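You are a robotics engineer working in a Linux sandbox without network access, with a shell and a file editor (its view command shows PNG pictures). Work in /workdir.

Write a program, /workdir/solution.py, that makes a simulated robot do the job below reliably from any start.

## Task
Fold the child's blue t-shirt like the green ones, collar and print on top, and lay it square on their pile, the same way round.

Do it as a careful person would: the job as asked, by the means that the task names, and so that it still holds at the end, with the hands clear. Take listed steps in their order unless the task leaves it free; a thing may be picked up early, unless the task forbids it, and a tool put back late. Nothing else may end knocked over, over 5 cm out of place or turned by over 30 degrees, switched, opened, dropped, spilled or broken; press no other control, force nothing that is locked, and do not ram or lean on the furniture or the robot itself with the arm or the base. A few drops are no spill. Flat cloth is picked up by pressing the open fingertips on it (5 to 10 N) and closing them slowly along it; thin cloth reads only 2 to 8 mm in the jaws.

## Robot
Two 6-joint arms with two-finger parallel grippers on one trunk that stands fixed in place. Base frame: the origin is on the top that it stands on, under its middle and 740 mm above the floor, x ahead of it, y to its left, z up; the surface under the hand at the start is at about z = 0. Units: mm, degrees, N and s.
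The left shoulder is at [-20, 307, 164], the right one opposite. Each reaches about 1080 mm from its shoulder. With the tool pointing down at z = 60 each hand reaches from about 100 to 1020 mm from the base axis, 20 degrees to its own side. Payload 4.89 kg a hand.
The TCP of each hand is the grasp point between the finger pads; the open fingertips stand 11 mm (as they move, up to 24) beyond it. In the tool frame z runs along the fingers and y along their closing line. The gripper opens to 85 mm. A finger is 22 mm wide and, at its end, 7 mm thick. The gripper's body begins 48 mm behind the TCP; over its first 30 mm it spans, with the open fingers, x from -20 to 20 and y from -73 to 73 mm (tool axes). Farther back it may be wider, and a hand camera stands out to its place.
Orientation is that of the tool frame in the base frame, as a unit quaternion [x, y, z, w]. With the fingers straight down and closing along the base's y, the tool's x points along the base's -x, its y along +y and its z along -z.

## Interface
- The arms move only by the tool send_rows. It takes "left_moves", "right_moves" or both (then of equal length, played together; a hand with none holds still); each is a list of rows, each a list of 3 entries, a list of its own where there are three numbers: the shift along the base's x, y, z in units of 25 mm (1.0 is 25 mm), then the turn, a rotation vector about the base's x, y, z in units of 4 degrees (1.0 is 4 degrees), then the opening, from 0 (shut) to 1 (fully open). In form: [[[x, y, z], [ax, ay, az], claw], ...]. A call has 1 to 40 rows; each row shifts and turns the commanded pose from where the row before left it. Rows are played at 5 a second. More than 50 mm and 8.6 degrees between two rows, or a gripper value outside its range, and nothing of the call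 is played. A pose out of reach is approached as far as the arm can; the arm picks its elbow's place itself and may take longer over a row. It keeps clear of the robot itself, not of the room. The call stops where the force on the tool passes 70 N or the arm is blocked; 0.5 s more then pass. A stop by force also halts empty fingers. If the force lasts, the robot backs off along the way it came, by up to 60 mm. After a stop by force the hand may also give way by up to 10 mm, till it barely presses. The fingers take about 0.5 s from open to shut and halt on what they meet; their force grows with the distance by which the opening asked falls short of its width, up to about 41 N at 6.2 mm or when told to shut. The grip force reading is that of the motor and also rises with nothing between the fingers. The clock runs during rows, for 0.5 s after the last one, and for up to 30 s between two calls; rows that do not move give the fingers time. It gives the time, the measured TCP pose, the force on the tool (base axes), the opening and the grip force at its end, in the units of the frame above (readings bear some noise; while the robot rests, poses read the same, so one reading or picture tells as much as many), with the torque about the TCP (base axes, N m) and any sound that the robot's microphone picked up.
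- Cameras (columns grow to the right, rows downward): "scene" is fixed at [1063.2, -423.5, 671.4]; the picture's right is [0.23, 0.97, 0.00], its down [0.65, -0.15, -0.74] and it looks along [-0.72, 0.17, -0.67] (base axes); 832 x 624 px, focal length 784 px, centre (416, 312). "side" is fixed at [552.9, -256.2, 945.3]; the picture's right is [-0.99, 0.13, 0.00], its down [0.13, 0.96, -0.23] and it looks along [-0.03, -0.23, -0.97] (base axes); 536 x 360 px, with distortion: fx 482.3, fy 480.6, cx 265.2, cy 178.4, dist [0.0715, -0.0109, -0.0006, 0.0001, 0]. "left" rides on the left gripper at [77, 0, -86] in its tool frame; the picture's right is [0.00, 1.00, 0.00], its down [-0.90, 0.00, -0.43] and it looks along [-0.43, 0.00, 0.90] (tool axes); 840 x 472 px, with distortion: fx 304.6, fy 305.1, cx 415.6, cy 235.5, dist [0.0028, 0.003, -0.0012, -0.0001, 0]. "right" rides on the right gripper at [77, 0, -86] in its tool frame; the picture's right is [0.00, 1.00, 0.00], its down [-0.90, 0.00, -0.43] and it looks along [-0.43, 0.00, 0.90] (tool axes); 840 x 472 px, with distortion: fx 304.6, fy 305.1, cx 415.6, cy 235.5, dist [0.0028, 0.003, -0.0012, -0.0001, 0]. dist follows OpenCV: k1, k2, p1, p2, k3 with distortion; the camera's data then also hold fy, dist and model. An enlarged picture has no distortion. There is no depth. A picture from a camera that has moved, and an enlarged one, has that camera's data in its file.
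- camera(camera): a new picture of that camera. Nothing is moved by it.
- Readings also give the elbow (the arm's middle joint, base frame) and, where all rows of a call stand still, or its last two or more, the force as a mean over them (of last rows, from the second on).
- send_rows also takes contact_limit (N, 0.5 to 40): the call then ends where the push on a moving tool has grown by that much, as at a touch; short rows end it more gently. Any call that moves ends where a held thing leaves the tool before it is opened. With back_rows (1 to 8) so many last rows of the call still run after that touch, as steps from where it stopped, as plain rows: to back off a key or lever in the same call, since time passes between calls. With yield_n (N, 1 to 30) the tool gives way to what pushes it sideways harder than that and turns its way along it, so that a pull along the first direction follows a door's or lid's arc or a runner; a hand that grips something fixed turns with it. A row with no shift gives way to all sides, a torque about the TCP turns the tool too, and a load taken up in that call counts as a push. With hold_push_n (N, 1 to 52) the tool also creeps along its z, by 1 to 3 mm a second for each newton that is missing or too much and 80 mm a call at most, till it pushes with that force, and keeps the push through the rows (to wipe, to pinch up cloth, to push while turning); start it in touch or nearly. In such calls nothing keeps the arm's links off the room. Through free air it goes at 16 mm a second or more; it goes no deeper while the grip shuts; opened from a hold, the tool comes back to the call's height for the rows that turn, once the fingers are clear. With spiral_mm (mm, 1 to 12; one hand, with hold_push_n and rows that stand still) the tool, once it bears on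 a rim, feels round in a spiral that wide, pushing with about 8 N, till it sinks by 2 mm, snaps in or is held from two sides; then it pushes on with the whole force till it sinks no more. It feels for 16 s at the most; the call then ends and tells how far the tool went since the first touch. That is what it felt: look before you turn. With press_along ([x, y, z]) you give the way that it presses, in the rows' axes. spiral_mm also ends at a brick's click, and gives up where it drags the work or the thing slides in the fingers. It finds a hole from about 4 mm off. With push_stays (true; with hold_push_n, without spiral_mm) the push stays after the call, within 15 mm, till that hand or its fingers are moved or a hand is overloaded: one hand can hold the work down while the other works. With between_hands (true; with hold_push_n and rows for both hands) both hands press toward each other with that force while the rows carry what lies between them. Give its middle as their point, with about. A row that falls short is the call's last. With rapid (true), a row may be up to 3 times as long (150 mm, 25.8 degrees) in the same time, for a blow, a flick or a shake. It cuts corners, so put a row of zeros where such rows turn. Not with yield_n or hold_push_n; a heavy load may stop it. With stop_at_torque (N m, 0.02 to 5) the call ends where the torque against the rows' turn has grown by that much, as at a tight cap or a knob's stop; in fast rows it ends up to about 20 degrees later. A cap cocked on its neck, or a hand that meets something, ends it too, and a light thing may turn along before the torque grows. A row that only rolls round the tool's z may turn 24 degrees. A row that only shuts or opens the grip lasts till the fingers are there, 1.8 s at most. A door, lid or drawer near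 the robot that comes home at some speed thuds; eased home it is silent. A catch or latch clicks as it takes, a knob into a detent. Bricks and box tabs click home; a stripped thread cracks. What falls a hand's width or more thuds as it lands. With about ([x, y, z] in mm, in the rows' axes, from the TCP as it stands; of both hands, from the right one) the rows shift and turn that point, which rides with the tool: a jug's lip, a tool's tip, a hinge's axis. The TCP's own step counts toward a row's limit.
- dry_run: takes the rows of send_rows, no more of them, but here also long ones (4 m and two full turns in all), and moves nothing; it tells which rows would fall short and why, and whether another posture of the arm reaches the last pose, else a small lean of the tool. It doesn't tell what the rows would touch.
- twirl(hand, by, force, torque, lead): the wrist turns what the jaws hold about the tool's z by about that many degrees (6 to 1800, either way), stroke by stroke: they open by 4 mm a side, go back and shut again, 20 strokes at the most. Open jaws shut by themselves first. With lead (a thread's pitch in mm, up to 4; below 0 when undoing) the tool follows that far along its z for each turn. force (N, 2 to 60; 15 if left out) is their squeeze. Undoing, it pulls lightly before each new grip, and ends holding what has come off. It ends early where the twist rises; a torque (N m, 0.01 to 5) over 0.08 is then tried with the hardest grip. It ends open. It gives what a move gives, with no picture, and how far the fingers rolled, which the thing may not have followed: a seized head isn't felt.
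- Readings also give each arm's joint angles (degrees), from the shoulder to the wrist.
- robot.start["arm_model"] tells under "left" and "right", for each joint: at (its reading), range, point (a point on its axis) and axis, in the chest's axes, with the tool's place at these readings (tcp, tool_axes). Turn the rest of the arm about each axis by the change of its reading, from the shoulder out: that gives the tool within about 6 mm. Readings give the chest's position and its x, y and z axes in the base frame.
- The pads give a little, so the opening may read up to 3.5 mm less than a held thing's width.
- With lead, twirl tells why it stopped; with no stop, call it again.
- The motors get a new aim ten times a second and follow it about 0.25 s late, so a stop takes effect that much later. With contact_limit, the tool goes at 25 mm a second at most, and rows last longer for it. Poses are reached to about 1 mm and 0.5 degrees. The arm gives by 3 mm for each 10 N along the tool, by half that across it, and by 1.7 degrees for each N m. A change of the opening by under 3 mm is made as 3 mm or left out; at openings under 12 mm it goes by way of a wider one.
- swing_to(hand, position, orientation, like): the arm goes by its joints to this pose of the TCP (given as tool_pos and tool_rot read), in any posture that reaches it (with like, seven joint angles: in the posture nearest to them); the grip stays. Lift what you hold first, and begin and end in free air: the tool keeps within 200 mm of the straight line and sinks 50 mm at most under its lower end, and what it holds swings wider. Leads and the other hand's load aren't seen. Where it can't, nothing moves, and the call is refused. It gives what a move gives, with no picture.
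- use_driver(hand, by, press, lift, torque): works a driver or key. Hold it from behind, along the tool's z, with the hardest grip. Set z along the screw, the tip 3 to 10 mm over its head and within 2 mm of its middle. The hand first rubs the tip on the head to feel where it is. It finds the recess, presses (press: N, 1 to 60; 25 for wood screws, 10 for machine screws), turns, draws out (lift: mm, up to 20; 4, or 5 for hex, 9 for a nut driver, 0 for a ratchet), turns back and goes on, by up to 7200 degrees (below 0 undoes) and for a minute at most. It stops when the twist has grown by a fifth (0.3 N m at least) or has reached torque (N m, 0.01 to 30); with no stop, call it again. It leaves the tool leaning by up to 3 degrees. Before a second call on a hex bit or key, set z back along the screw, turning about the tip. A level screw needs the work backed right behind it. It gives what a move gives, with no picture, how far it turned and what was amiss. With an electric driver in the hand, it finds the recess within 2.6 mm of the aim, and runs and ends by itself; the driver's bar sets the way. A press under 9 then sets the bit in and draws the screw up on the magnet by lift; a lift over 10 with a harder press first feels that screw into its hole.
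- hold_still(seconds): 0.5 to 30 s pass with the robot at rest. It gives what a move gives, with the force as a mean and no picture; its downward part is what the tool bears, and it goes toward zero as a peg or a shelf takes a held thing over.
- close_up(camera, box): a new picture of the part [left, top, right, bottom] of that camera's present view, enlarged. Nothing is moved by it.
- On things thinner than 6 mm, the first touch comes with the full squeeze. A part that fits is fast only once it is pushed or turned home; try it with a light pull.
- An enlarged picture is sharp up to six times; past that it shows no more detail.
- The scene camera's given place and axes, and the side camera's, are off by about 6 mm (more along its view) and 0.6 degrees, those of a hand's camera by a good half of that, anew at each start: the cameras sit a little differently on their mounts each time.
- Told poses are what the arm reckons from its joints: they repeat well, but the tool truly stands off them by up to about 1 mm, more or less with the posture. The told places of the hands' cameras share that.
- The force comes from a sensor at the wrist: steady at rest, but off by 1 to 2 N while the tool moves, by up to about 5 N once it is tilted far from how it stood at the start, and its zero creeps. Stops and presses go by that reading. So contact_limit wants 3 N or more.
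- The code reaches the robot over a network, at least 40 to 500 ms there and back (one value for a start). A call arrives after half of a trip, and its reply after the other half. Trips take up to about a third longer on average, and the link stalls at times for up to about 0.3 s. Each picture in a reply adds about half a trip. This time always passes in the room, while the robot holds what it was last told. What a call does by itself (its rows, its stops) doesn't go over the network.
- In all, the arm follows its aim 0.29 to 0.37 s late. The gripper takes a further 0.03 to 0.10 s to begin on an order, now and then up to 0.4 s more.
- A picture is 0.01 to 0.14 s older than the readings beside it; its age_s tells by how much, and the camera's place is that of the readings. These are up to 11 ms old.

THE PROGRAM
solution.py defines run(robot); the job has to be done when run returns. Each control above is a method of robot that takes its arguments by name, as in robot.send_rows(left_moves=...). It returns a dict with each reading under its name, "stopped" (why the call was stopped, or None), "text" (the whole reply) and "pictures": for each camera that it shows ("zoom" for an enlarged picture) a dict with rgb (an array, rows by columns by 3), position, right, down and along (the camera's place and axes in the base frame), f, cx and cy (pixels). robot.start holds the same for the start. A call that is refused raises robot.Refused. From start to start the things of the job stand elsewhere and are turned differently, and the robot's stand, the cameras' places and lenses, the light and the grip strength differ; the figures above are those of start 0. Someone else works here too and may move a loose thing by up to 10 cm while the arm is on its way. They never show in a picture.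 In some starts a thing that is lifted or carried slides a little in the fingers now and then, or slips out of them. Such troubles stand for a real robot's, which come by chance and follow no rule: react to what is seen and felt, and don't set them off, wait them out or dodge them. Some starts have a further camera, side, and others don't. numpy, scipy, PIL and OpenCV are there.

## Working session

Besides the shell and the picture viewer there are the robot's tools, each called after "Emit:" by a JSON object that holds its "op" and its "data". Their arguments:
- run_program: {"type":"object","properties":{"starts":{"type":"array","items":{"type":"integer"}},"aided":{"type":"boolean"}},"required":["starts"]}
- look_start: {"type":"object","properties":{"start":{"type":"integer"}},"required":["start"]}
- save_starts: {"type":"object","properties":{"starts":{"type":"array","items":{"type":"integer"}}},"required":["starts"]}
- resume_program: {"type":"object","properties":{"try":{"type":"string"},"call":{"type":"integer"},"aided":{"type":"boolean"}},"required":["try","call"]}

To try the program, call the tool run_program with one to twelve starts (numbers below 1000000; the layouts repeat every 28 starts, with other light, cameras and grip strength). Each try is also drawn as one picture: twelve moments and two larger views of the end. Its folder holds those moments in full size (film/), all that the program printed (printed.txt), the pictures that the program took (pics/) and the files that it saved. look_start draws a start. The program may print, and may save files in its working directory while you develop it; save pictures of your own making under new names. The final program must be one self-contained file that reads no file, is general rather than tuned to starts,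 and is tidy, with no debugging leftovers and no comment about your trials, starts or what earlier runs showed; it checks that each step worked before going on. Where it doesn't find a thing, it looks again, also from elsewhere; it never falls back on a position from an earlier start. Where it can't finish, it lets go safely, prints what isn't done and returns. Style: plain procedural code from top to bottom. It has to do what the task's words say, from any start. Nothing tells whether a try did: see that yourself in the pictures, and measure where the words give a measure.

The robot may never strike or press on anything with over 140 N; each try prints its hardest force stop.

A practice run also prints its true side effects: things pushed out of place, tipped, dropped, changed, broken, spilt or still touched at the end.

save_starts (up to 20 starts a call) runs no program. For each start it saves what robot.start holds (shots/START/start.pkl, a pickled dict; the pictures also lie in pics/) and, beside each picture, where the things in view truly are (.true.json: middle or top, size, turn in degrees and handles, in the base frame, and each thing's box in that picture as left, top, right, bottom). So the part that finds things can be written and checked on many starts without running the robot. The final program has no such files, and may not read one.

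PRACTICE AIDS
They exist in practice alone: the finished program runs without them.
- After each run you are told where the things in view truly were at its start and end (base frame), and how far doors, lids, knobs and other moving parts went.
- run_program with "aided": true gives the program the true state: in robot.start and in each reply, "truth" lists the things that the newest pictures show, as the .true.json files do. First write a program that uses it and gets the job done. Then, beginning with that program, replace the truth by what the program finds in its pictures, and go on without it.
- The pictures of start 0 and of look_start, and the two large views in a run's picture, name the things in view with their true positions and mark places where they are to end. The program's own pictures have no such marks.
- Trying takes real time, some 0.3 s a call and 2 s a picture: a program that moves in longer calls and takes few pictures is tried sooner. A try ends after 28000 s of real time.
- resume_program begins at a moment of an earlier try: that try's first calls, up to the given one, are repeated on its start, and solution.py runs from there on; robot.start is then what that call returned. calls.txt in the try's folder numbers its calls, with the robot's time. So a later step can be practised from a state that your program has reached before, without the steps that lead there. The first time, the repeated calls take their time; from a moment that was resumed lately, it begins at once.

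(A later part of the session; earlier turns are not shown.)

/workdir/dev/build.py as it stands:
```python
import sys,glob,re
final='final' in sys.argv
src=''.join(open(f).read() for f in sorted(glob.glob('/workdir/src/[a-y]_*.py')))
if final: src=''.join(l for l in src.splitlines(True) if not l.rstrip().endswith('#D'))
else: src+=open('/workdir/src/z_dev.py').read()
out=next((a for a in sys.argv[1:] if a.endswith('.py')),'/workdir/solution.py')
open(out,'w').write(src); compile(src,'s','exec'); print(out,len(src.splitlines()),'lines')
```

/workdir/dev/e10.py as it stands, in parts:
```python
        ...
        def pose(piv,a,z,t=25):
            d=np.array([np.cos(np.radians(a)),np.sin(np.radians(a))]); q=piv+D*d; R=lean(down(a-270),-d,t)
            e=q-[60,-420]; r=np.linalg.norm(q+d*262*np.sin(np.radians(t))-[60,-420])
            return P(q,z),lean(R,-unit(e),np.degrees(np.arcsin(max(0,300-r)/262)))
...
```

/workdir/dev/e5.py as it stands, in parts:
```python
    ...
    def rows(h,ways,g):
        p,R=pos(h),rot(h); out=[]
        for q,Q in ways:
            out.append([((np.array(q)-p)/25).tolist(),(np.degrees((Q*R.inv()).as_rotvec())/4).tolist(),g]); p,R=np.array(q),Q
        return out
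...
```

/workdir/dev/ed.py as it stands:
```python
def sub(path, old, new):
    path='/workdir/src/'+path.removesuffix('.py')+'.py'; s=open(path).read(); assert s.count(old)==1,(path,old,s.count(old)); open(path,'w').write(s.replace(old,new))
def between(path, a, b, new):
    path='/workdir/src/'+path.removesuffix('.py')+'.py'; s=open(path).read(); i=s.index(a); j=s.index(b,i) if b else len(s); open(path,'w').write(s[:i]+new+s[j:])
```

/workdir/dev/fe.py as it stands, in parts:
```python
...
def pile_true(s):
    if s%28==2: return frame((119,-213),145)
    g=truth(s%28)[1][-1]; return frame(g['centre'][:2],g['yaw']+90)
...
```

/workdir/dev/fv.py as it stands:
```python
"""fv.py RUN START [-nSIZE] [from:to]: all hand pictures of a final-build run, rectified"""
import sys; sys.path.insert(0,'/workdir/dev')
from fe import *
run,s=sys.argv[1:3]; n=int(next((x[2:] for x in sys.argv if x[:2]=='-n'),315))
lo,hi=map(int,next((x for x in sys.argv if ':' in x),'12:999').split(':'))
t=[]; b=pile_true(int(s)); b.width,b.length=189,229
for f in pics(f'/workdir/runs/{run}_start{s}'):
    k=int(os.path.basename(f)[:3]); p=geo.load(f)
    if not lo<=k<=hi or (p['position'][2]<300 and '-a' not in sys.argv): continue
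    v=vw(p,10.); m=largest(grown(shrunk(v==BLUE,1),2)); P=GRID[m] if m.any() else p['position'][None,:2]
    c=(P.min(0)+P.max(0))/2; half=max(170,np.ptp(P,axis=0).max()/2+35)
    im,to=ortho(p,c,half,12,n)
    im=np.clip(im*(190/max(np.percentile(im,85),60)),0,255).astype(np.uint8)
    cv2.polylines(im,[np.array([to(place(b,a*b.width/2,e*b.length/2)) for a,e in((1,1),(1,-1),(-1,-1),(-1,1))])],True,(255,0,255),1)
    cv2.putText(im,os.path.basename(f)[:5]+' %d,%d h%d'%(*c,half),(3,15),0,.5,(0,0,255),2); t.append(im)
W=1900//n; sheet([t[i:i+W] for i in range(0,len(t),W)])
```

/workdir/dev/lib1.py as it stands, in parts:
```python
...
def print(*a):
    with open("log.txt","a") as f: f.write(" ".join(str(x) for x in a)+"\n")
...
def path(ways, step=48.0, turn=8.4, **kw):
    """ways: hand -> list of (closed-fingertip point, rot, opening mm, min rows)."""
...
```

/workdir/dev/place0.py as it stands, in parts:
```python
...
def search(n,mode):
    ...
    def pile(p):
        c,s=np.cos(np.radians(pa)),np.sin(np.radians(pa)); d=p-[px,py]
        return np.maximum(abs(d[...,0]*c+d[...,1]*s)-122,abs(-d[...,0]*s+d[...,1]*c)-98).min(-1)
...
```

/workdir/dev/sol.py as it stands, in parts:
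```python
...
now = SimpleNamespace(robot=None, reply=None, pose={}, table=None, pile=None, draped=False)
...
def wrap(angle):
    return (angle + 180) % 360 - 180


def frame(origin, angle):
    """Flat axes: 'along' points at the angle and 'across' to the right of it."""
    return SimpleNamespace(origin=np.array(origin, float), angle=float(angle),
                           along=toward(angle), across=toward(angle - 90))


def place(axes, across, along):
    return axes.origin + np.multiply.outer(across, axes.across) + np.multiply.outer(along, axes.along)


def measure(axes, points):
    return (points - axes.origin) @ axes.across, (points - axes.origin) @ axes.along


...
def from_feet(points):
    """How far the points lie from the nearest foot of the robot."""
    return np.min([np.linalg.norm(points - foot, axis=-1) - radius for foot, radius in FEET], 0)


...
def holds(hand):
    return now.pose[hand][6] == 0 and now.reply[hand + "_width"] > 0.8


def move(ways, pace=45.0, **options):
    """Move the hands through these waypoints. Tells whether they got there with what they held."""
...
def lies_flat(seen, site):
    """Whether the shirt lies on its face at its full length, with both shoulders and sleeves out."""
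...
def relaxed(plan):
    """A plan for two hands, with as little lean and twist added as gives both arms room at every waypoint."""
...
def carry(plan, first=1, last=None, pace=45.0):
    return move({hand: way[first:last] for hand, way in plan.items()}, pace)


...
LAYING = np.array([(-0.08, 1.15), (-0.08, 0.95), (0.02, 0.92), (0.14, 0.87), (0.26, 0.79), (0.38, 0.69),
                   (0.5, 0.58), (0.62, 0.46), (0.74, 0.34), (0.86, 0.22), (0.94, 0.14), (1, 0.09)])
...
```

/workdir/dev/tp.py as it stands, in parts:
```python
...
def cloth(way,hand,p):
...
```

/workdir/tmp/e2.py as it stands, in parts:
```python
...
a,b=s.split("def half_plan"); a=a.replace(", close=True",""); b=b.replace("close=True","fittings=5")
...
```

Emit:
{"op": "resume_program", "data": {"try": "038_start2003", "call": 69, "aided": false}}

```text
start 2003: the program ran to its end; ended at 194 s after 7 calls; force stops 0; side effects: none; picture: runs/039_start2003/film.png
truly, at the start (base frame, mm): blue t-shirt middle [218.0, 187.0, 21.0], its own corners (two of the hem, then the upper outer ends) [[237.0, 150.0, 3.0], [261.0, 153.0, 2.0], [287.0, 254.0, 1.0], [212.0, 49.0, 2.0]], the middle of its top edge [179.0, 157.0, 1.0], 29% lying open; folded green t-shirt middle [366.0, -17.0, 31.0], turned 162.0 degrees; folded green t-shirt middle [365.0, -25.0, 10.0], turned 159.0 degrees
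truly, at the end (base frame, mm): blue t-shirt middle [284.0, -48.0, 44.0], its own corners (two of the hem, then the upper outer ends) [[341.0, 45.0, 48.0], [323.0, 37.0, 46.0], [320.0, -40.0, 50.0], [251.0, -23.0, 43.0]], the middle of its top edge [327.0, 43.0, 43.0], 25% lying open; folded green t-shirt middle [361.0, -26.0, 31.0], turned 168.0 degrees; folded green t-shirt middle [365.0, -25.0, 10.0], turned 160.0 degrees
[(array([ 270., -250.,  250.,  -29.,  -15.,   15.,    0.]), array([ 269., -250.,  250.,  -29.,  -16.,   15.,    0.]), 4.4), (array([ 172., -196.,  250.,  -33.,    9.,   -2.,    0.]), array([ 171., -197.,  250.,  -33.,    9.,   -2.,    0.]), 4.4)]
rooms [[ 18.  19.  20.  19.  18.  18.  18.  19.  18.  18.  19.  20.  21.  21.
   21.  17.  14.  10.]
 [ 22.  28.  33.  53.  80. 106. 122. 134. 145. 156. 164. 173. 180. 187.
  193. 197. 198. 200.]
 [ 82.  79.  75. 108. 126. 119. 117. 120. 126. 136. 146. 159. 162. 159.
  156. 142. 131. 122.]]
DRY right hand would fall short: row 17 (row 17: the arm would meet the other arm; short by 11.0 mm and 1.0 degrees; no clear posture reaches the last pose from here; it does with the tool turned by [15.0, 1.0, -2.0] degrees about the base axes)
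kept True
time: 187.4
left_tool_pos: [383.9, -0.2, 80.5]
left_tool_rot: [0.239, 0.92, -0.173, -0.258]
left_ft_force: [-5.0, 0.1, 1.7]
left_ft_torque: [0.0, -0.64, 0.17]
left_width: 4.4
left_gripper_force: 7.5
left_joint angles: [26.0, 23.7, 0.0, 102.6, 99.0, 65.1, -9.2]
left_elbow: [209.9, 339.1, 553.0]
right_tool_pos: [271.5, 52.8, 93.7]
right_tool_rot: [0.31, 0.924, -0.218, 0.037]
right_ft_force: [1.5, 0.5, 0.0]
right_ft_torque: [-0.13, 0.14, -0.02]
right_width: 4.4
right_gripper_force: 34.6
right_joint angles: [55.9, 24.4, 0.0, 96.2, 97.1, 100.6, 95.2]
right_elbow: [153.0, -271.1, 551.0]
right hand out of reach, approached as far as the arm can: row 17 (row 17: the arm would meet the other arm; short by 11.0 mm and 1.0 degrees)
left joints allow a turn about the tool's z of: [160.0, -180.0]
right joints allow a turn about the tool's z of: [80.0, -270.0]
chest position: [0.0, 0.1, 164.0]
chest axes: [[1.0, 0.0001, 0.0], [-0.0001, 1.0, 0.0], [0.0, 0.0, 1.0]]
[(array([371.,  -5.,  62., -29., -34., -12.,   0.]), array([372.,  -5.,  61., -29., -34., -12.,   0.]), 4.4), (array([273.,  48.,  62., -38.,  -4., -26.,   0.]), array([270.,  43.,  72., -37.,  -4., -25.,   0.]), 4.4)]
```

```bash
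cd /workdir; export OMP_NUM_THREADS=1 OPENBLAS_NUM_THREADS=1; diff -r src src_038 && echo same; cp final_038.py solution.py; ls runs/039_start2003 runs/039_start2003/pics; cat runs/039_start2003/log.txt; python dev/fv.py 039 2003 -n700 0:999; grep -H -E "^(drawn|packet)" runs/03[3-7]_start*/log.txt | awk -F: '{split($1,a,"/"); if(a[2]!=p){printf "\n%s",a[2]; p=a[2]}; printf " | %s",$2}' | grep drawn | cut -c1-200
```

```text
same
runs/039_start2003:
calls.txt
film
film.png
k_000_run.pkl
log.txt
pics
printed.txt
solution.py

runs/039_start2003/pics:
097_scene.json
097_scene.png
100_right.json
100_right.png
  #1 t=182.8 real 17 (l (275 -256 278) w4.4 F (-0.1 -1.0 0.1) off1) (r (168 -196 281) w4.4 F (0.3 0.2 -1.0) off1) 
  #3 t=187.4 real 42 (l (384 -0.2 80) w4.4 F (-5.0 0.1 1.7) off1) (r (272 53 94) w4.4 F (1.5 0.5 0.0) off1) 
  #5 t=189.8 real 18 (l (400 6.2 165) w24.5 F (-4.2 -0.1 0.9) off2) (r (274 66 181) w24.5 F (0.6 0.8 -0.4) off12) 
  #6 t=193.4 real 5 (l (401 468 324) w85.2 F (0.2 -0.7 0.1) off1) (r (344 -127 401) w85.2 F (0.6 0.6 -0.5) off0) 
  pic 0 run right
033_start1154 | drawn (-3.1 95) | drawn (-2.7 62) | drawn (-9.4 -67) | packet (81 -9.0) 0.8 186 212 0.0 196 38040
033_start1160 | drawn (14 104) | drawn (12 69) | drawn (8.1 -60) | packet (85 0.0) -5.2 160 214 0.0 190 34676
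033_start1169 | drawn (4.6 94) | drawn (4.4 56) | drawn (26 -58) | packet (86 -6.0) -7.6 142 198 -1.2 188 30500
034_start1163 | drawn (2.8 146) | drawn (0.6 112) | drawn (-0.5 92) | drawn (1.0 71) | packet (175 -53) 4.3 187 207 2.3 191 34956
034_start1170 | drawn (-4.1 17) | packet (119 32) -1.0 162 224 -1.2 191 37012
034_start1175 | drawn (1.3 80) | packet (214 -15) 3.9 167 206 3.7 181 32960
034_start1182 | drawn (-0.4 83) | packet (214 -11) 3.9 183 206 5.4 190 33704
034_start1188 | drawn (8.9 102) | drawn (10 82) | packet (209 -3.1) -0.9 175 208 -1.4 186 35092
034_start1197 | drawn (23 126) | drawn (15 93) | drawn (16 66) | packet (173 2.2) -2.9 183 219 -4.0 191 35424
034_start1225 | drawn (34 141) | drawn (20 86) | drawn (30 8.3) | packet (95 -16) -5.1 184 225 -10 188 36544
035_start1265 | drawn (30 -8.1) | packet (143 11) 4.5 176 235 1.4 195 36460
035_start1269 | drawn (-10 -11) | packet (143 -2.1) 0.9 174 224 -1.3 182 35320
035_start1278 | drawn (-12 22) | packet (151 -0.5) 5.2 166 216 5.4 190 36084
035_start1280 | drawn (0.3 6.1) | packet (138 -8.4) 8.0 164 225 5.2 186 34996
037_start1293 | drawn (-1.7 -17) | packet (133 43) -3.0 168 221 -1.9 179 33444
037_start1311 | drawn (-11 0.7) | packet (143 -32) 6.8 165 219 5.4 174 33712
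037_start1313 | drawn (-11 -15) | packet (138 -37) 5.3 176 224 1.4 191 36736
```

View /workdir/runs/039_start2003/film.png

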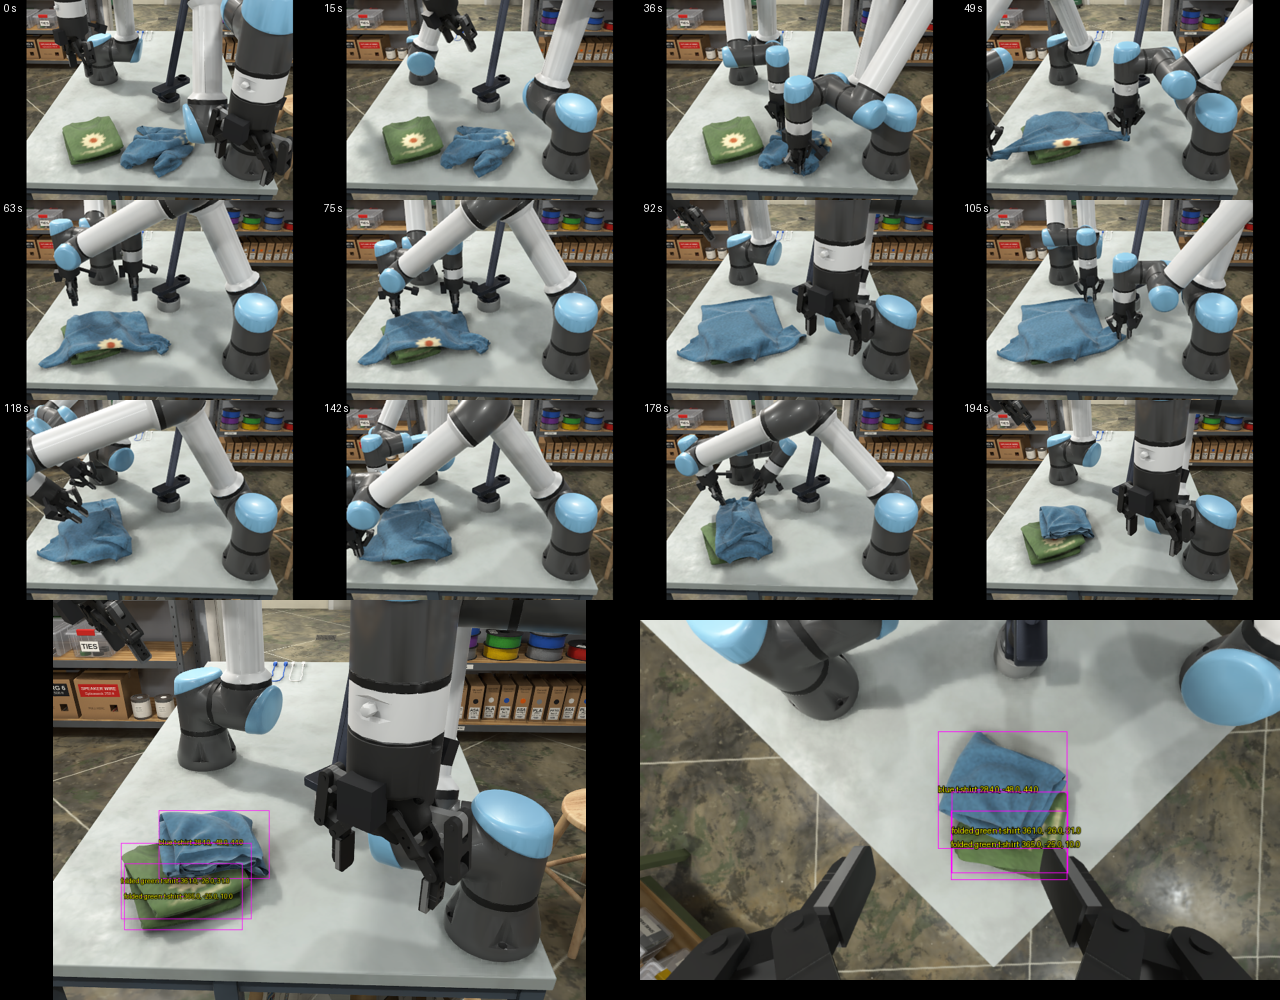

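```bash
cd /workdir; export OMP_NUM_THREADS=1 OPENBLAS_NUM_THREADS=1; python - <<'E'
import sys; sys.path.insert(0,'dev')
from ed import sub
sub('d_hold','''    return move({hand: way[first:last] for hand, way in plan.items()}, pace)
''','''    """Follow a stretch of the plan. Tells whether the hands have come near its end with their cloth."""
    ways = {hand: way[first:last] for hand, way in plan.items()}
    move(ways, pace)
    return all(holds(hand) and np.linalg.norm((now.pose[hand] - way[-1])[:3]) < 35 for hand, way in ways.items())
''')
sub('e_steps','''    return carry(plan, top, pace=35)
''','''    for hand, rest in relaxed({hand: way[top - 1:] for hand, way in plan.items()}).items():
        plan[hand] = np.vstack([plan[hand][:top], rest[1:]])
    return carry(plan, top, pace=35)
''')
sub('e_steps','''(290, 440 + raised), (385, 440 + raised), (375, 395 + raised),
                  (305, 312 + 0.7 * raised), (75, 70), (35, 35), (10, 8)]''','''(300, 440 + raised), (407, 440 + raised), (397, 395 + raised),
                  (327, 312 + 0.7 * raised), (83, 70), (38, 35), (10, 8)]''')
sub('c_shape','def lies_flat(seen, site):\n    """Whether the shirt lies on its face at its full length, with both shoulders and sleeves out."""','def lies_flat(seen, site, slack):\n    """Whether the shirt lies on its face at its full length, but for some slack, with shoulders and sleeves out."""')
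sub('c_shape','body.length > 409 - 7 * now.draped and np.min(shoulders) > 376 - 6 * now.draped','body.length + slack > 409 - 7 * now.draped and np.min(shoulders) + slack > 376 - 6 * now.draped')
sub('e_steps','if laid and lies_flat(seen, site):','if laid and lies_flat(seen, site, 6 * (laid - 1)):')
E
python dev/build.py /workdir/dev/sol.py; (python dev/rp.py 038 2003 > tmp/rp2003.txt 2>&1 &  python dev/rp.py 038 2005 > tmp/rp2005.txt 2>&1; wait); grep -A3 "drawn" tmp/rp2003.txt | cut -c1-220 | head -12; echo; grep -v "dry\|still" tmp/rp2005.txt | tail -32 | cut -c1-220
```

```text
/workdir/dev/sol.py 1370 lines
  drawn (-19 98)
  pic 096_left.png off 3 glance
  pic 097_right.png off 2 glance
  drawn (-21 93)
  carry draw_off_pile 17 rows; rooms [18. 22. 75.] at [5 0 2] end [ 18. 201. 122.] (371 -5.5 62 -29 -34 -15 0.0) (273 48 62 -38 -3.3 -26 0.0)
  pic 104_right.png off 3 view_from
  strip (211 -241) 66 338
--
  drawn (-42 2.7)
  carry draw_off_pile 14 rows; rooms [18. 24. 23.] at [2 0 8] end [19. 29. 39.] (237 -223 20 -204 -31 -12 0.0) (123 -176 20 -30 -14 -32 0.0)
  pic 121_right.png off 4 view_from
  strip (153 -281) 67 235

  beyond -1 78
  beyond -1 148
  plan 15 (left (437 225 4.0 105 0.0 0.0 28) (322 194 16 105 38 14 0.0)) (right (593 -26 4.0 105 0.0 0.0 28) (342 -93 16 105 39 10 0.0))
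  carry fold_side 17 rows; rooms [125.  24.  46.] at [17 16 17] end [125.  25.  46.] (322 194 16 105 38 14 0.0) (342 -93 16 105 39 10 0.0)
  pic 063_right.png off 5 view_from
  body (297 220) -76
  beyond -1 -5.9
  beyond -1 -12
  beyond 1 76
  beyond 1 155
  plan 15 (left (163 159 4.0 -76 0.0 0.0 28) (275 186 16 -76 -39 -10 0.0)) (right (137 -131 4.0 -76 0.0 0.0 28) (402 -65 16 -76 -39 -10 0.0))
  carry fold_side 18 rows; rooms [115.  24.  39.] at [13  0  0] end [121. 159. 143.] (275 186 16 -76 -39 -10 0.0) (402 -65 16 -76 -39 -10 0.0)
  pic 078_right.png off 4 view_from
  body (294 221) -77
  beyond 1 5.1
  beyond 1 2.8
  strip (286 231) -77 429
  plan 7.5 (left (344 233 5.0 -167 -5.4 -1.3 36) (427 -124 20 -167 -7.9 32 0.0)) (right (233 205 5.0 13 16 3.7 36) (315 -148 20 20 -5.3 34 0.0))
  carry fold_in_half 24 rows; rooms [13. 25. 36.] at [ 1  0 24] end [21. 94. 36.] (427 -124 20 -167 -7.9 32 0.0) (315 -148 20 20 -5.3 34 0.0)
  pic 091_right.png off 3 view_from
  strip (333 20) -75 202
  packet (332 24) -76 178 216 -76 183 36332
  plan 4.3 (left (396 25 10 -166 -2.9 -0.7 40) (512 -505 60 -100 4.9 -37 0.0)) (right (274 -5.4 10 14 3.7 0.9 40) (448 -613 60 42 -40 20 0.0))
  rest ()
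  carry lay_on_pile 41 rows; rooms [18. 21. 33.] at [ 0 41 37] end [ 63.  21. 110.] (323 -391 286 -120 -1.1 -12 0.0) (261 -500 286 56 -12 15 0.0)
  pic 105_left.png off 3 glance
  pic 106_right.png off 2 glance
  pile now ((408 -508) 148 191 229)
  carry lay_on_pile 20 rows; rooms [59. 21. 94.] at [3 0 3] end [ 95.  27. 187.] (506 -498 60 -100 4.9 -37 0.0) (450 -610 60 42 -40 20 0.0)
  pic 111_right.png off 3 view_from
  pulls (2.6 10 0.0 11) -10
  beyond the pile (-2.7 -4.5 -13 7.6) 35760 941
```

```bash
cd /workdir; ls runs/038_start2005/film runs/038_start2005/pics | tr '\n' ' '; python - <<'E'
import cv2,numpy as np,glob
d='runs/038_start2005/pics/'
fs=sorted(glob.glob(d+'*.png'))[-6:]
ims=[cv2.imread(f) for f in fs]
cv2.imwrite('tmp/m.jpg',np.vstack([np.hstack(ims[i:i+2]) for i in (0,2,4)]),[1,90]); print(fs)
E
```

```text
runs/038_start2005/film: 00_0s.png 01_13s.png 02_56s.png 03_82s.png 04_98s.png 05_112s.png 06_130s.png 07_149s.png 08_174s.png 09_211s.png 10_246s.png 11_264s.png  runs/038_start2005/pics: 000_left.json 000_left.png 000_right.json 000_right.png 000_scene.json 000_scene.png 000_side.json 000_side.png 002_left.json 002_left.png 003_right.json 003_right.png 006_left.json 006_left.png 007_right.json 007_right.png 009_right.json 009_right.png 012_right.json 012_right.png 017_right.json 017_right.png 018_left.json 018_left.png 032_right.json 032_right.png 035_right.json 035_right.png 036_left.json 036_left.png 047_right.json 047_right.png 053_left.json 053_left.png 054_right.json 054_right.png 063_right.json 063_right.png 067_left.json 067_left.png 068_right.json 068_right.png 078_right.json 078_right.png 081_left.json 081_left.png 082_right.json 082_right.png 091_right.json 091_right.png 096_left.json 096_left.png 097_right.json 097_right.png 105_left.json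 105_left.png 106_right.json 106_right.png 111_right.json 111_right.png ['runs/038_start2005/pics/091_right.png', 'runs/038_start2005/pics/096_left.png', 'runs/038_start2005/pics/097_right.png', 'runs/038_start2005/pics/105_left.png', 'runs/038_start2005/pics/106_right.png', 'runs/038_start2005/pics/111_right.png']
```

View /workdir/tmp/m.jpg

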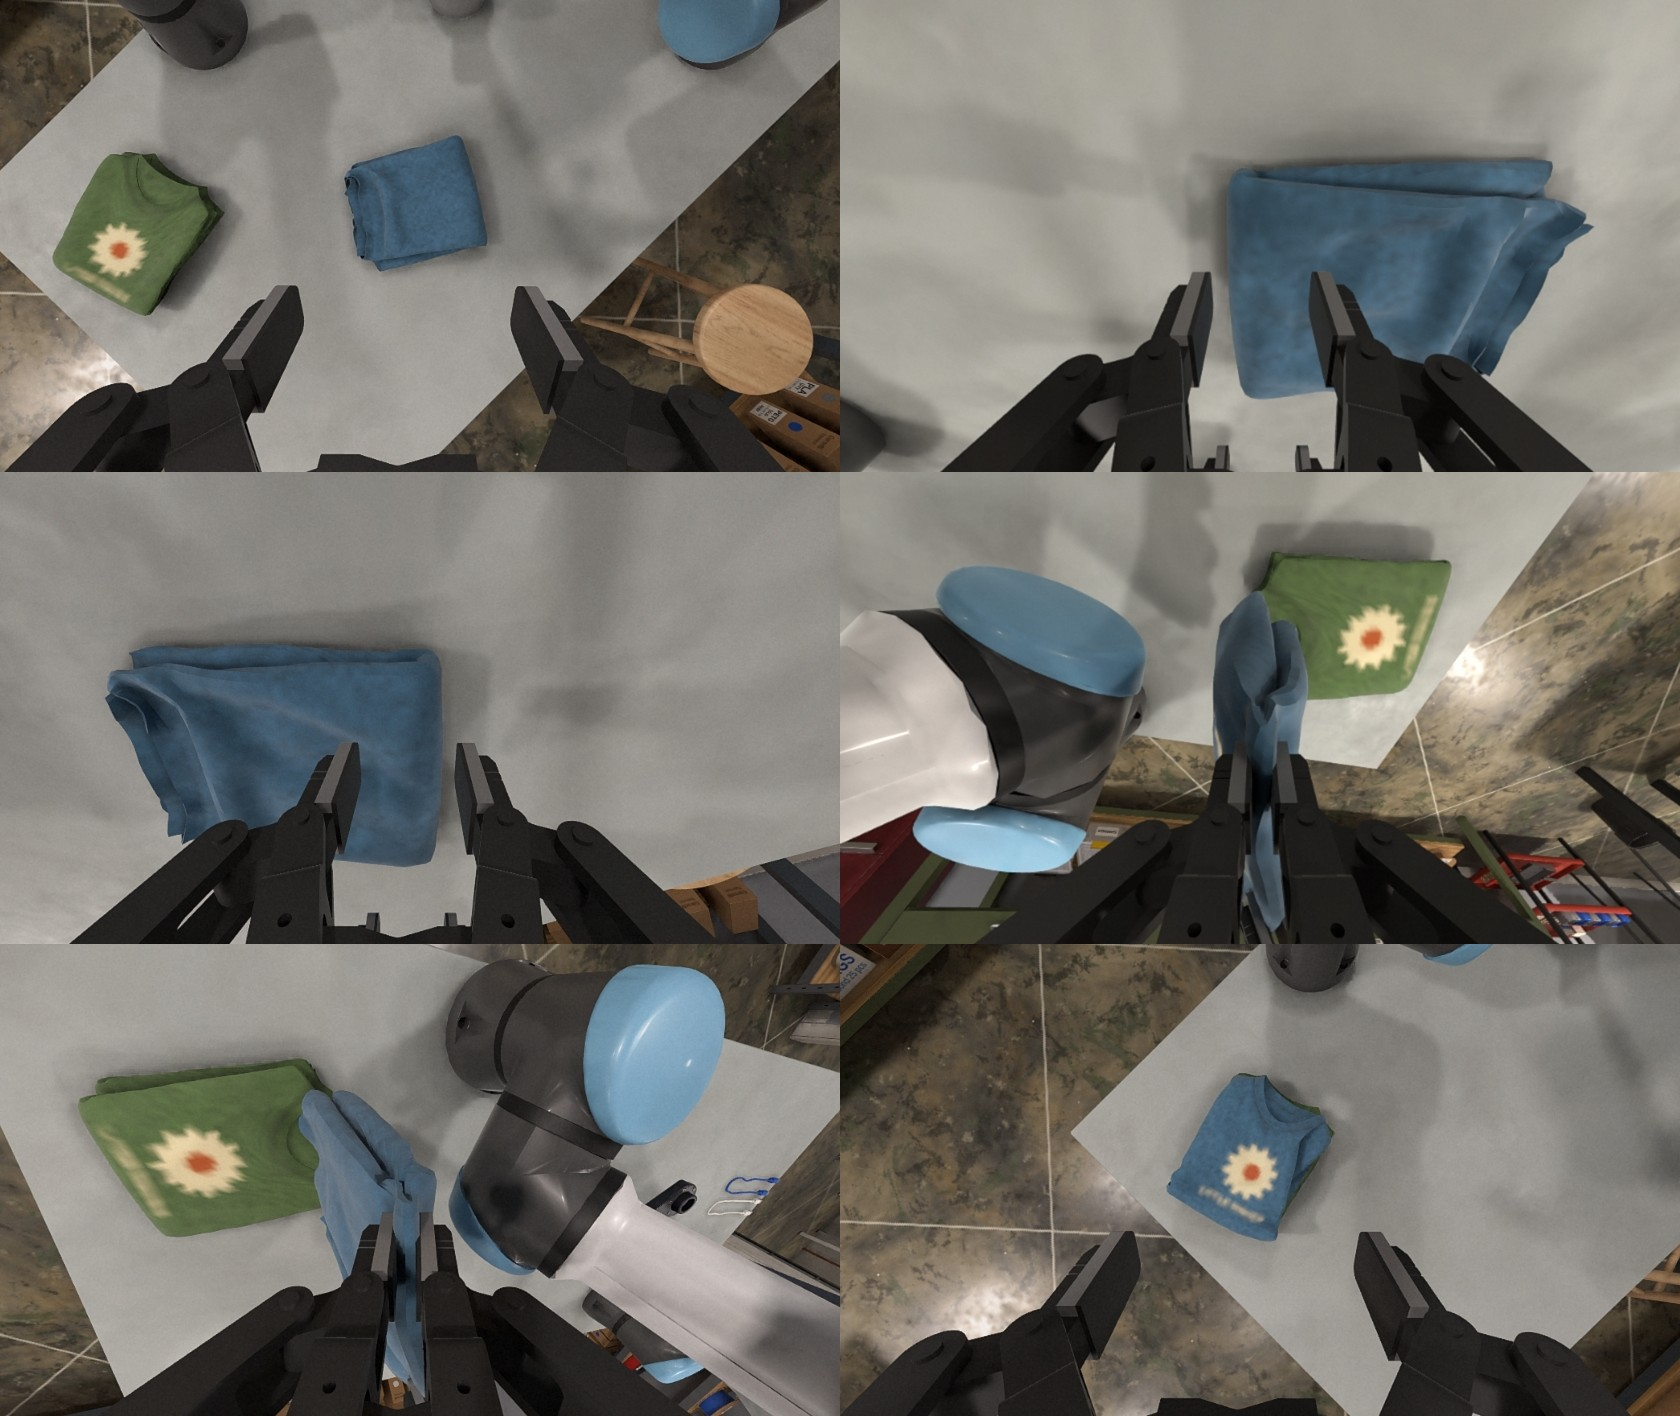

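```bash
cd /workdir; export OMP_NUM_THREADS=1 OPENBLAS_NUM_THREADS=1; for r in 034 035 037 038; do python dev/fe.py $r -n300; done > tmp/fe_all.txt; python - <<'E'
import re,numpy as np
A={0,1,3,4,7,8,10,11,13,14,17,19,24,26}; rows=[]
for l in open('/workdir/tmp/fe_all.txt'):
    s,L,x0,x1,y0,y1=map(int,re.match(r'(\d+) L(\d+) x (-?\d+)\.\.(-?\d+) y (-?\d+)\.\.(-?\d+)',l).groups())
    rows.append(('A' if L in A else 'C' if L in(2,16) else 'B',L,s,(x0+x1)/2,(y0+y1)/2,x1-x0,y1-y0,y0,y1))
for r in sorted(rows): print(*r)
for t in 'ABC':
    a=np.array([r[3:] for r in rows if r[0]==t and r[2] not in(2003,1290)]); print(t,len(a),a.mean(0).round(1),a.std(0).round(1))
E
grep -H "^pile (" runs/03[457]_start*/log.txt | python -c "
import sys,re; sys.path.insert(0,'dev')
from fe import *
A={0,1,3,4,7,8,10,11,13,14,17,19,24,26}; out={True:[],False:[]}
for l in sys.stdin:
    s=int(re.search(r'start(\d+)',l).group(1)); v=[float(x) for x in re.findall(r'-?\d+\.?\d*',l.split(':')[1])]
    if s%28!=2: b=pile_true(s); out[s%28 in A].append([*measure(b,np.array(v[:2])),wrap(v[2]-b.angle),*v[3:5]])
for k,v in out.items(): print('A' if k else 'B',np.mean(v,0).round(1),np.std(v,0).round(1))
"
```

```text
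A 0 1204 1.0 -3.5 198 243 -125 118
A 0 1288 5.0 8.0 188 222 -103 119
A 1 1261 -17.5 9.5 203 225 -103 122
A 1 1289 4.5 -0.5 219 245 -123 122
A 1 1317 -2.5 -7.5 209 221 -118 103
A 3 1291 4.5 -10.5 195 225 -123 102
A 4 1264 -13.5 6.5 203 231 -109 122
A 8 1268 -12.5 5.0 193 232 -111 121
A 10 1270 -13.0 5.5 198 225 -107 118
A 11 1299 1.0 -15.0 186 224 -127 97
A 13 1273 -9.5 -1.0 195 226 -114 112
A 13 2001 -2.5 -5.5 201 225 -118 107
A 14 1246 -6.5 6.0 201 238 -113 125
A 14 1274 11.0 2.0 202 230 -113 117
A 14 1302 9.5 -7.0 193 242 -128 114
A 14 2002 -6.0 -12.5 196 235 -130 105
A 17 1277 -9.5 0.0 179 226 -113 113
A 17 2005 -3.5 -13.0 185 224 -125 99
A 19 1307 -2.5 -3.5 211 233 -120 113
A 19 2007 -7.5 -10.0 195 222 -121 101
A 24 1312 -4.5 -3.0 193 228 -117 111
A 26 1174 -8.0 -5.5 198 235 -123 112
B 5 1265 -9.0 -15.5 194 215 -123 92
B 5 1293 -3.5 -8.0 181 222 -119 103
B 6 1182 3.0 8.0 198 228 -106 122
B 9 1269 -5.5 -8.0 189 222 -119 103
B 12 1188 -8.5 4.0 193 236 -114 122
B 12 2000 2.5 10.5 189 233 -106 127
B 15 1163 3.0 12.0 198 226 -101 125
B 15 2003 -10.5 -2.5 215 275 -140 135
B 18 1278 0.5 2.0 197 224 -110 114
B 18 2006 4.0 0.0 182 224 -112 112
B 20 1280 -6.0 -1.5 198 239 -121 118
B 20 2008 1.0 -7.5 194 231 -123 108
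B 21 1197 -5.0 6.0 194 238 -113 125
B 21 1225 13.0 -20.0 216 260 -150 110
B 21 2009 4.0 0.5 196 231 -115 116
B 22 1170 -1.5 11.5 189 233 -105 128
B 22 2010 -6.0 5.0 192 226 -108 118
B 23 1311 -4.0 -8.5 186 221 -119 102
B 23 2011 6.0 6.0 196 222 -105 117
B 25 1313 -14.0 -13.0 202 224 -125 99
B 27 1175 -8.0 2.5 186 231 -113 118
C 2 1206 -7.5 -11.0 189 224 -123 101
C 2 1234 -4.5 6.5 221 241 -114 127
C 2 1290 6.0 7.5 208 257 -121 136
C 16 1276 -6.0 1.5 194 237 -117 120
C 16 2004 -10.5 0.0 205 242 -121 121
A 22 [  -3.8   -2.5  197.3  229.9 -117.5  112.4] [7.4 7.1 8.8 7.  7.7 8.2]
B 20 [  -1.7   -0.7  193.5  229.3 -115.4  114. ] [ 6.2  9.   7.5  9.3 10.5  9.9]
C 4 [  -7.1   -0.8  202.2  236.  -118.8  117.2] [ 2.2  6.4 12.3  7.2  3.5  9.8]
A [ -2.2  -1.4  -0.4 189.2 227.1] [2.2 2.9 1.  1.7 1.9]
B [ -1.3  -1.4  -0.4 188.7 226.6] [2.8 2.1 0.5 2.  2.6]
```

```bash
cd /workdir; export OMP_NUM_THREADS=1 OPENBLAS_NUM_THREADS=1; python - <<'E'
import sys; sys.path.insert(0,'dev')
from fe import *
for n in range(28):
    b=pile_true(n); P=place(b,*np.meshgrid([-94.5,0,94.5],[114.5,57,0,-114.5])); d=from_feet(P)
    if d.min()<110: print(n,b.origin,round(wrap(b.angle)),d.round().tolist())
E
```

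```text
1 [ 302. -490.] 110 [[36.0, 128.0, 222.0], [64.0, 145.0, 234.0], [106.0, 174.0, 255.0], [207.0, 255.0, 319.0]]
2 [ 119. -213.] 145 [[137.0, 104.0, 61.0], [90.0, 149.0, 118.0], [52.0, 137.0, 175.0], [39.0, 130.0, 223.0]]
3 [ 364. -450.] 145 [[83.0, 135.0, 210.0], [138.0, 179.0, 244.0], [194.0, 227.0, 283.0], [307.0, 331.0, 374.0]]
4 [ 341. -521.] 123 [[72.0, 141.0, 224.0], [122.0, 178.0, 251.0], [175.0, 221.0, 286.0], [285.0, 318.0, 369.0]]
8 [ 312. -482.] 133 [[35.0, 97.0, 180.0], [89.0, 136.0, 208.0], [144.0, 182.0, 243.0], [257.0, 283.0, 329.0]]
10 [ 317. -549.] 137 [[84.0, 103.0, 160.0], [141.0, 155.0, 203.0], [198.0, 210.0, 249.0], [313.0, 321.0, 350.0]]
11 [ 316. -507.] 154 [[87.0, 79.0, 122.0], [142.0, 136.0, 169.0], [197.0, 192.0, 219.0], [309.0, 306.0, 326.0]]
19 [ 300. -518.] 137 [[50.0, 80.0, 148.0], [107.0, 129.0, 185.0], [164.0, 181.0, 228.0], [279.0, 291.0, 325.0]]
24 [ 326. -479.] 160 [[88.0, 82.0, 125.0], [143.0, 138.0, 172.0], [198.0, 194.0, 222.0], [311.0, 308.0, 328.0]]
26 [ 347. -446.] 145 [[66.0, 119.0, 196.0], [121.0, 162.0, 228.0], [177.0, 210.0, 267.0], [290.0, 314.0, 357.0]]
```

```bash
cd /workdir; export OMP_NUM_THREADS=1 OPENBLAS_NUM_THREADS=1; python - <<'E'
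import sys; sys.path.insert(0,'dev')
from ed import sub
sub('e_steps','''    Where a foot of the robot stands close by the pile, the shirt is kept a little to the other side.
    """
    edges = place(now.pile, *np.meshgrid([-now.pile.width / 2, now.pile.width / 2], np.linspace(-110, 110, 9)))
    off_feet = 0.4 * np.diff(from_feet(edges).min(0).clip(25, 48))[0]
''','''    """
''')
sub('e_steps','LAYING[:together], aside + off_feet)','LAYING[:together], aside)')
sub('e_steps','tries, LAYING, off_feet)[0], {}','tries, LAYING, 0)[0], {}')
sub('e_steps','''    It hangs free on the way and is laid down collar first.
''','''    It hangs free on the way and is laid down collar first, a little away from any foot of the robot close by.
''')
sub('e_steps','''    goal = frame(place(now.pile, aside, packet.length / 2 + 5), now.pile.angle + 180)
''','''    sides = place(now.pile, *np.meshgrid([-now.pile.width / 2, now.pile.width / 2], np.linspace(-110, 110, 9)))
    off_feet = 0.4 * np.diff(from_feet(sides).min(0).clip(25, 48))[0]
    collar = packet.length / 2 + 10 - 4 * now.draped - abs(off_feet)
    goal = frame(place(now.pile, aside + off_feet, collar), now.pile.angle + 180)
''')
E
diff -r src src_038; python dev/build.py /workdir/dev/sol.py; python dev/build.py final; rm -rf src_040; cp -r src src_040; cp solution.py final_040.py; grep -nE "note\(|keep\(|logged|#D" solution.py; awk 'length>120' solution.py | wc -l; cd dev; (timeout 500 python mock2.py 1 15 25 > ../tmp/mk1.txt 2>&1 & timeout 500 python mock2.py 2 14 5 > ../tmp/mk2.txt 2>&1; wait); cat ../tmp/mk1.txt ../tmp/mk2.txt
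```

```text
diff -r src/c_shape.py src_038/c_shape.py
96,97c96,97
< def lies_flat(seen, site, slack):
<     """Whether the shirt lies on its face at its full length, but for some slack, with shoulders and sleeves out."""
---
> def lies_flat(seen, site):
>     """Whether the shirt lies on its face at its full length, with both shoulders and sleeves out."""
105c105
<     return (body.length + slack > 409 - 7 * now.draped and np.min(shoulders) + slack > 376 - 6 * now.draped
---
>     return (body.length > 409 - 7 * now.draped and np.min(shoulders) > 376 - 6 * now.draped
diff -r src/d_hold.py src_038/d_hold.py
162,165c162
<     """Follow a stretch of the plan. Tells whether the hands have come near its end with their cloth."""
<     ways = {hand: way[first:last] for hand, way in plan.items()}
<     move(ways, pace)
<     return all(holds(hand) and np.linalg.norm((now.pose[hand] - way[-1])[:3]) < 35 for hand, way in ways.items())
---
>     return move({hand: way[first:last] for hand, way in plan.items()}, pace)
diff -r src/e_steps.py src_038/e_steps.py
37,38c37,38
<         course = [(start + 120, 280), (300, 440 + raised), (407, 440 + raised), (397, 395 + raised),
<                   (327, 312 + 0.7 * raised), (83, 70), (38, 35), (10, 8)]
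---
>         course = [(start + 120, 280), (290, 440 + raised), (385, 440 + raised), (375, 395 + raised),
>                   (305, 312 + 0.7 * raised), (75, 70), (35, 35), (10, 8)]
93c93
<             if laid and lies_flat(seen, site, 6 * (laid - 1)):
---
>             if laid and lies_flat(seen, site):
204,205d203
<     for hand, rest in relaxed({hand: way[top - 1:] for hand, way in plan.items()}).items():
<         plan[hand] = np.vstack([plan[hand][:top], rest[1:]])
255c253
<     It hangs free on the way and is laid down collar first, a little away from any foot of the robot close by.
---
>     It hangs free on the way and is laid down collar first.
259,262c257
<     sides = place(now.pile, *np.meshgrid([-now.pile.width / 2, now.pile.width / 2], np.linspace(-110, 110, 9)))
<     off_feet = 0.4 * np.diff(from_feet(sides).min(0).clip(25, 48))[0]
<     collar = packet.length / 2 + 10 - 4 * now.draped - abs(off_feet)
<     goal = frame(place(now.pile, aside + off_feet, collar), now.pile.angle + 180)
---
>     goal = frame(place(now.pile, aside, packet.length / 2 + 5), now.pile.angle + 180)
305a301
>     Where a foot of the robot stands close by the pile, the shirt is kept a little to the other side.
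306a303,304
>     edges = place(now.pile, *np.meshgrid([-now.pile.width / 2, now.pile.width / 2], np.linspace(-110, 110, 9)))
>     off_feet = 0.4 * np.diff(from_feet(edges).min(0).clip(25, 48))[0]
312c310
<         plan, merit = turnover_plan(packet, corners, tries, LAYING[:together], aside)
---
>         plan, merit = turnover_plan(packet, corners, tries, LAYING[:together], aside + off_feet)
317c315
<     return turnover_plan(packet, [0], tries, LAYING, 0)[0], {}
---
>     return turnover_plan(packet, [0], tries, LAYING, off_feet)[0], {}
/workdir/dev/sol.py 1370 lines
/workdir/solution.py 1318 lines
0
1 st 6 site ((140 -15) 0.0 0 175) T156 cpu48 pics26 op [4, 20, 7, 24, 14, 16, 99, 99] tr [-9, 44, 38, 13, 14, 14, 35, 99] plans [0, 2, 0, 15, 15, 15, 14, -3] hands [2, 2, 2, 2] op1 [('l', 11, 10), ('r', 35, 10)]
15 st 6 site ((95 -50) 0.0 1 130) T146 cpu18 pics28 op [1, 11, 27, 13, 14, 18, 99, 99] tr [73, 77, 42, 40, 27, 19, 19, 99] plans [15, 14, 14, 10, 5, 14] hands [2, 2, 2, 2] op1 [('l', 0, 10), ('r', 0, 10)]
25 st 6 site ((95 -50) 0.0 1 175) T147 cpu17 pics28 op [14, 11, 26, 13, 14, 12, 99, 99] tr [28, 85, 42, 40, 27, 19, 16, 99] plans [14, 14, 14, 10, 5, 12] hands [2, 2, 2, 2] op1 [('l', 0, 10), ('r', 4, 10)]
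2 st 6 site ((207 264) -60 0 175) T218 cpu23 pics26 op [25, 19, 14, 14, 15, 17, 99, 99] tr [25, 48, 64, 35, 31, 15, 17, 99] plans [15, 14, 13, 9, -5, 7] hands [2, 2, 2, 2] op1 [('l', 0, 10), ('r', 0, 10)]
14 st 7 site ((274 212) -75 0 175) T157 cpu97 pics26 op [5, 14, 18, 16, 15, 17, 44, 99] tr [-1, 12, 41, 30, 17, 17, 99, 44] plans [14, 14, 14, 8, -276, -172, -15, 3] hands [2, 2, 2, 2] op1 [('l', 21, 10), ('r', 2, 10)]
5 st 6 site ((100 35) 0.0 1 175) T142 cpu10 pics28 op [44, 14, 13, 12, 11, 13, 99, 99] tr [45, 77, 52, 17, 22, 20, 13, 99] plans [17, 14, 13, 12, 12, 14] hands [2, 2, 2, 2] op1 [('l', 0, 10), ('r', 0, 10)]
```

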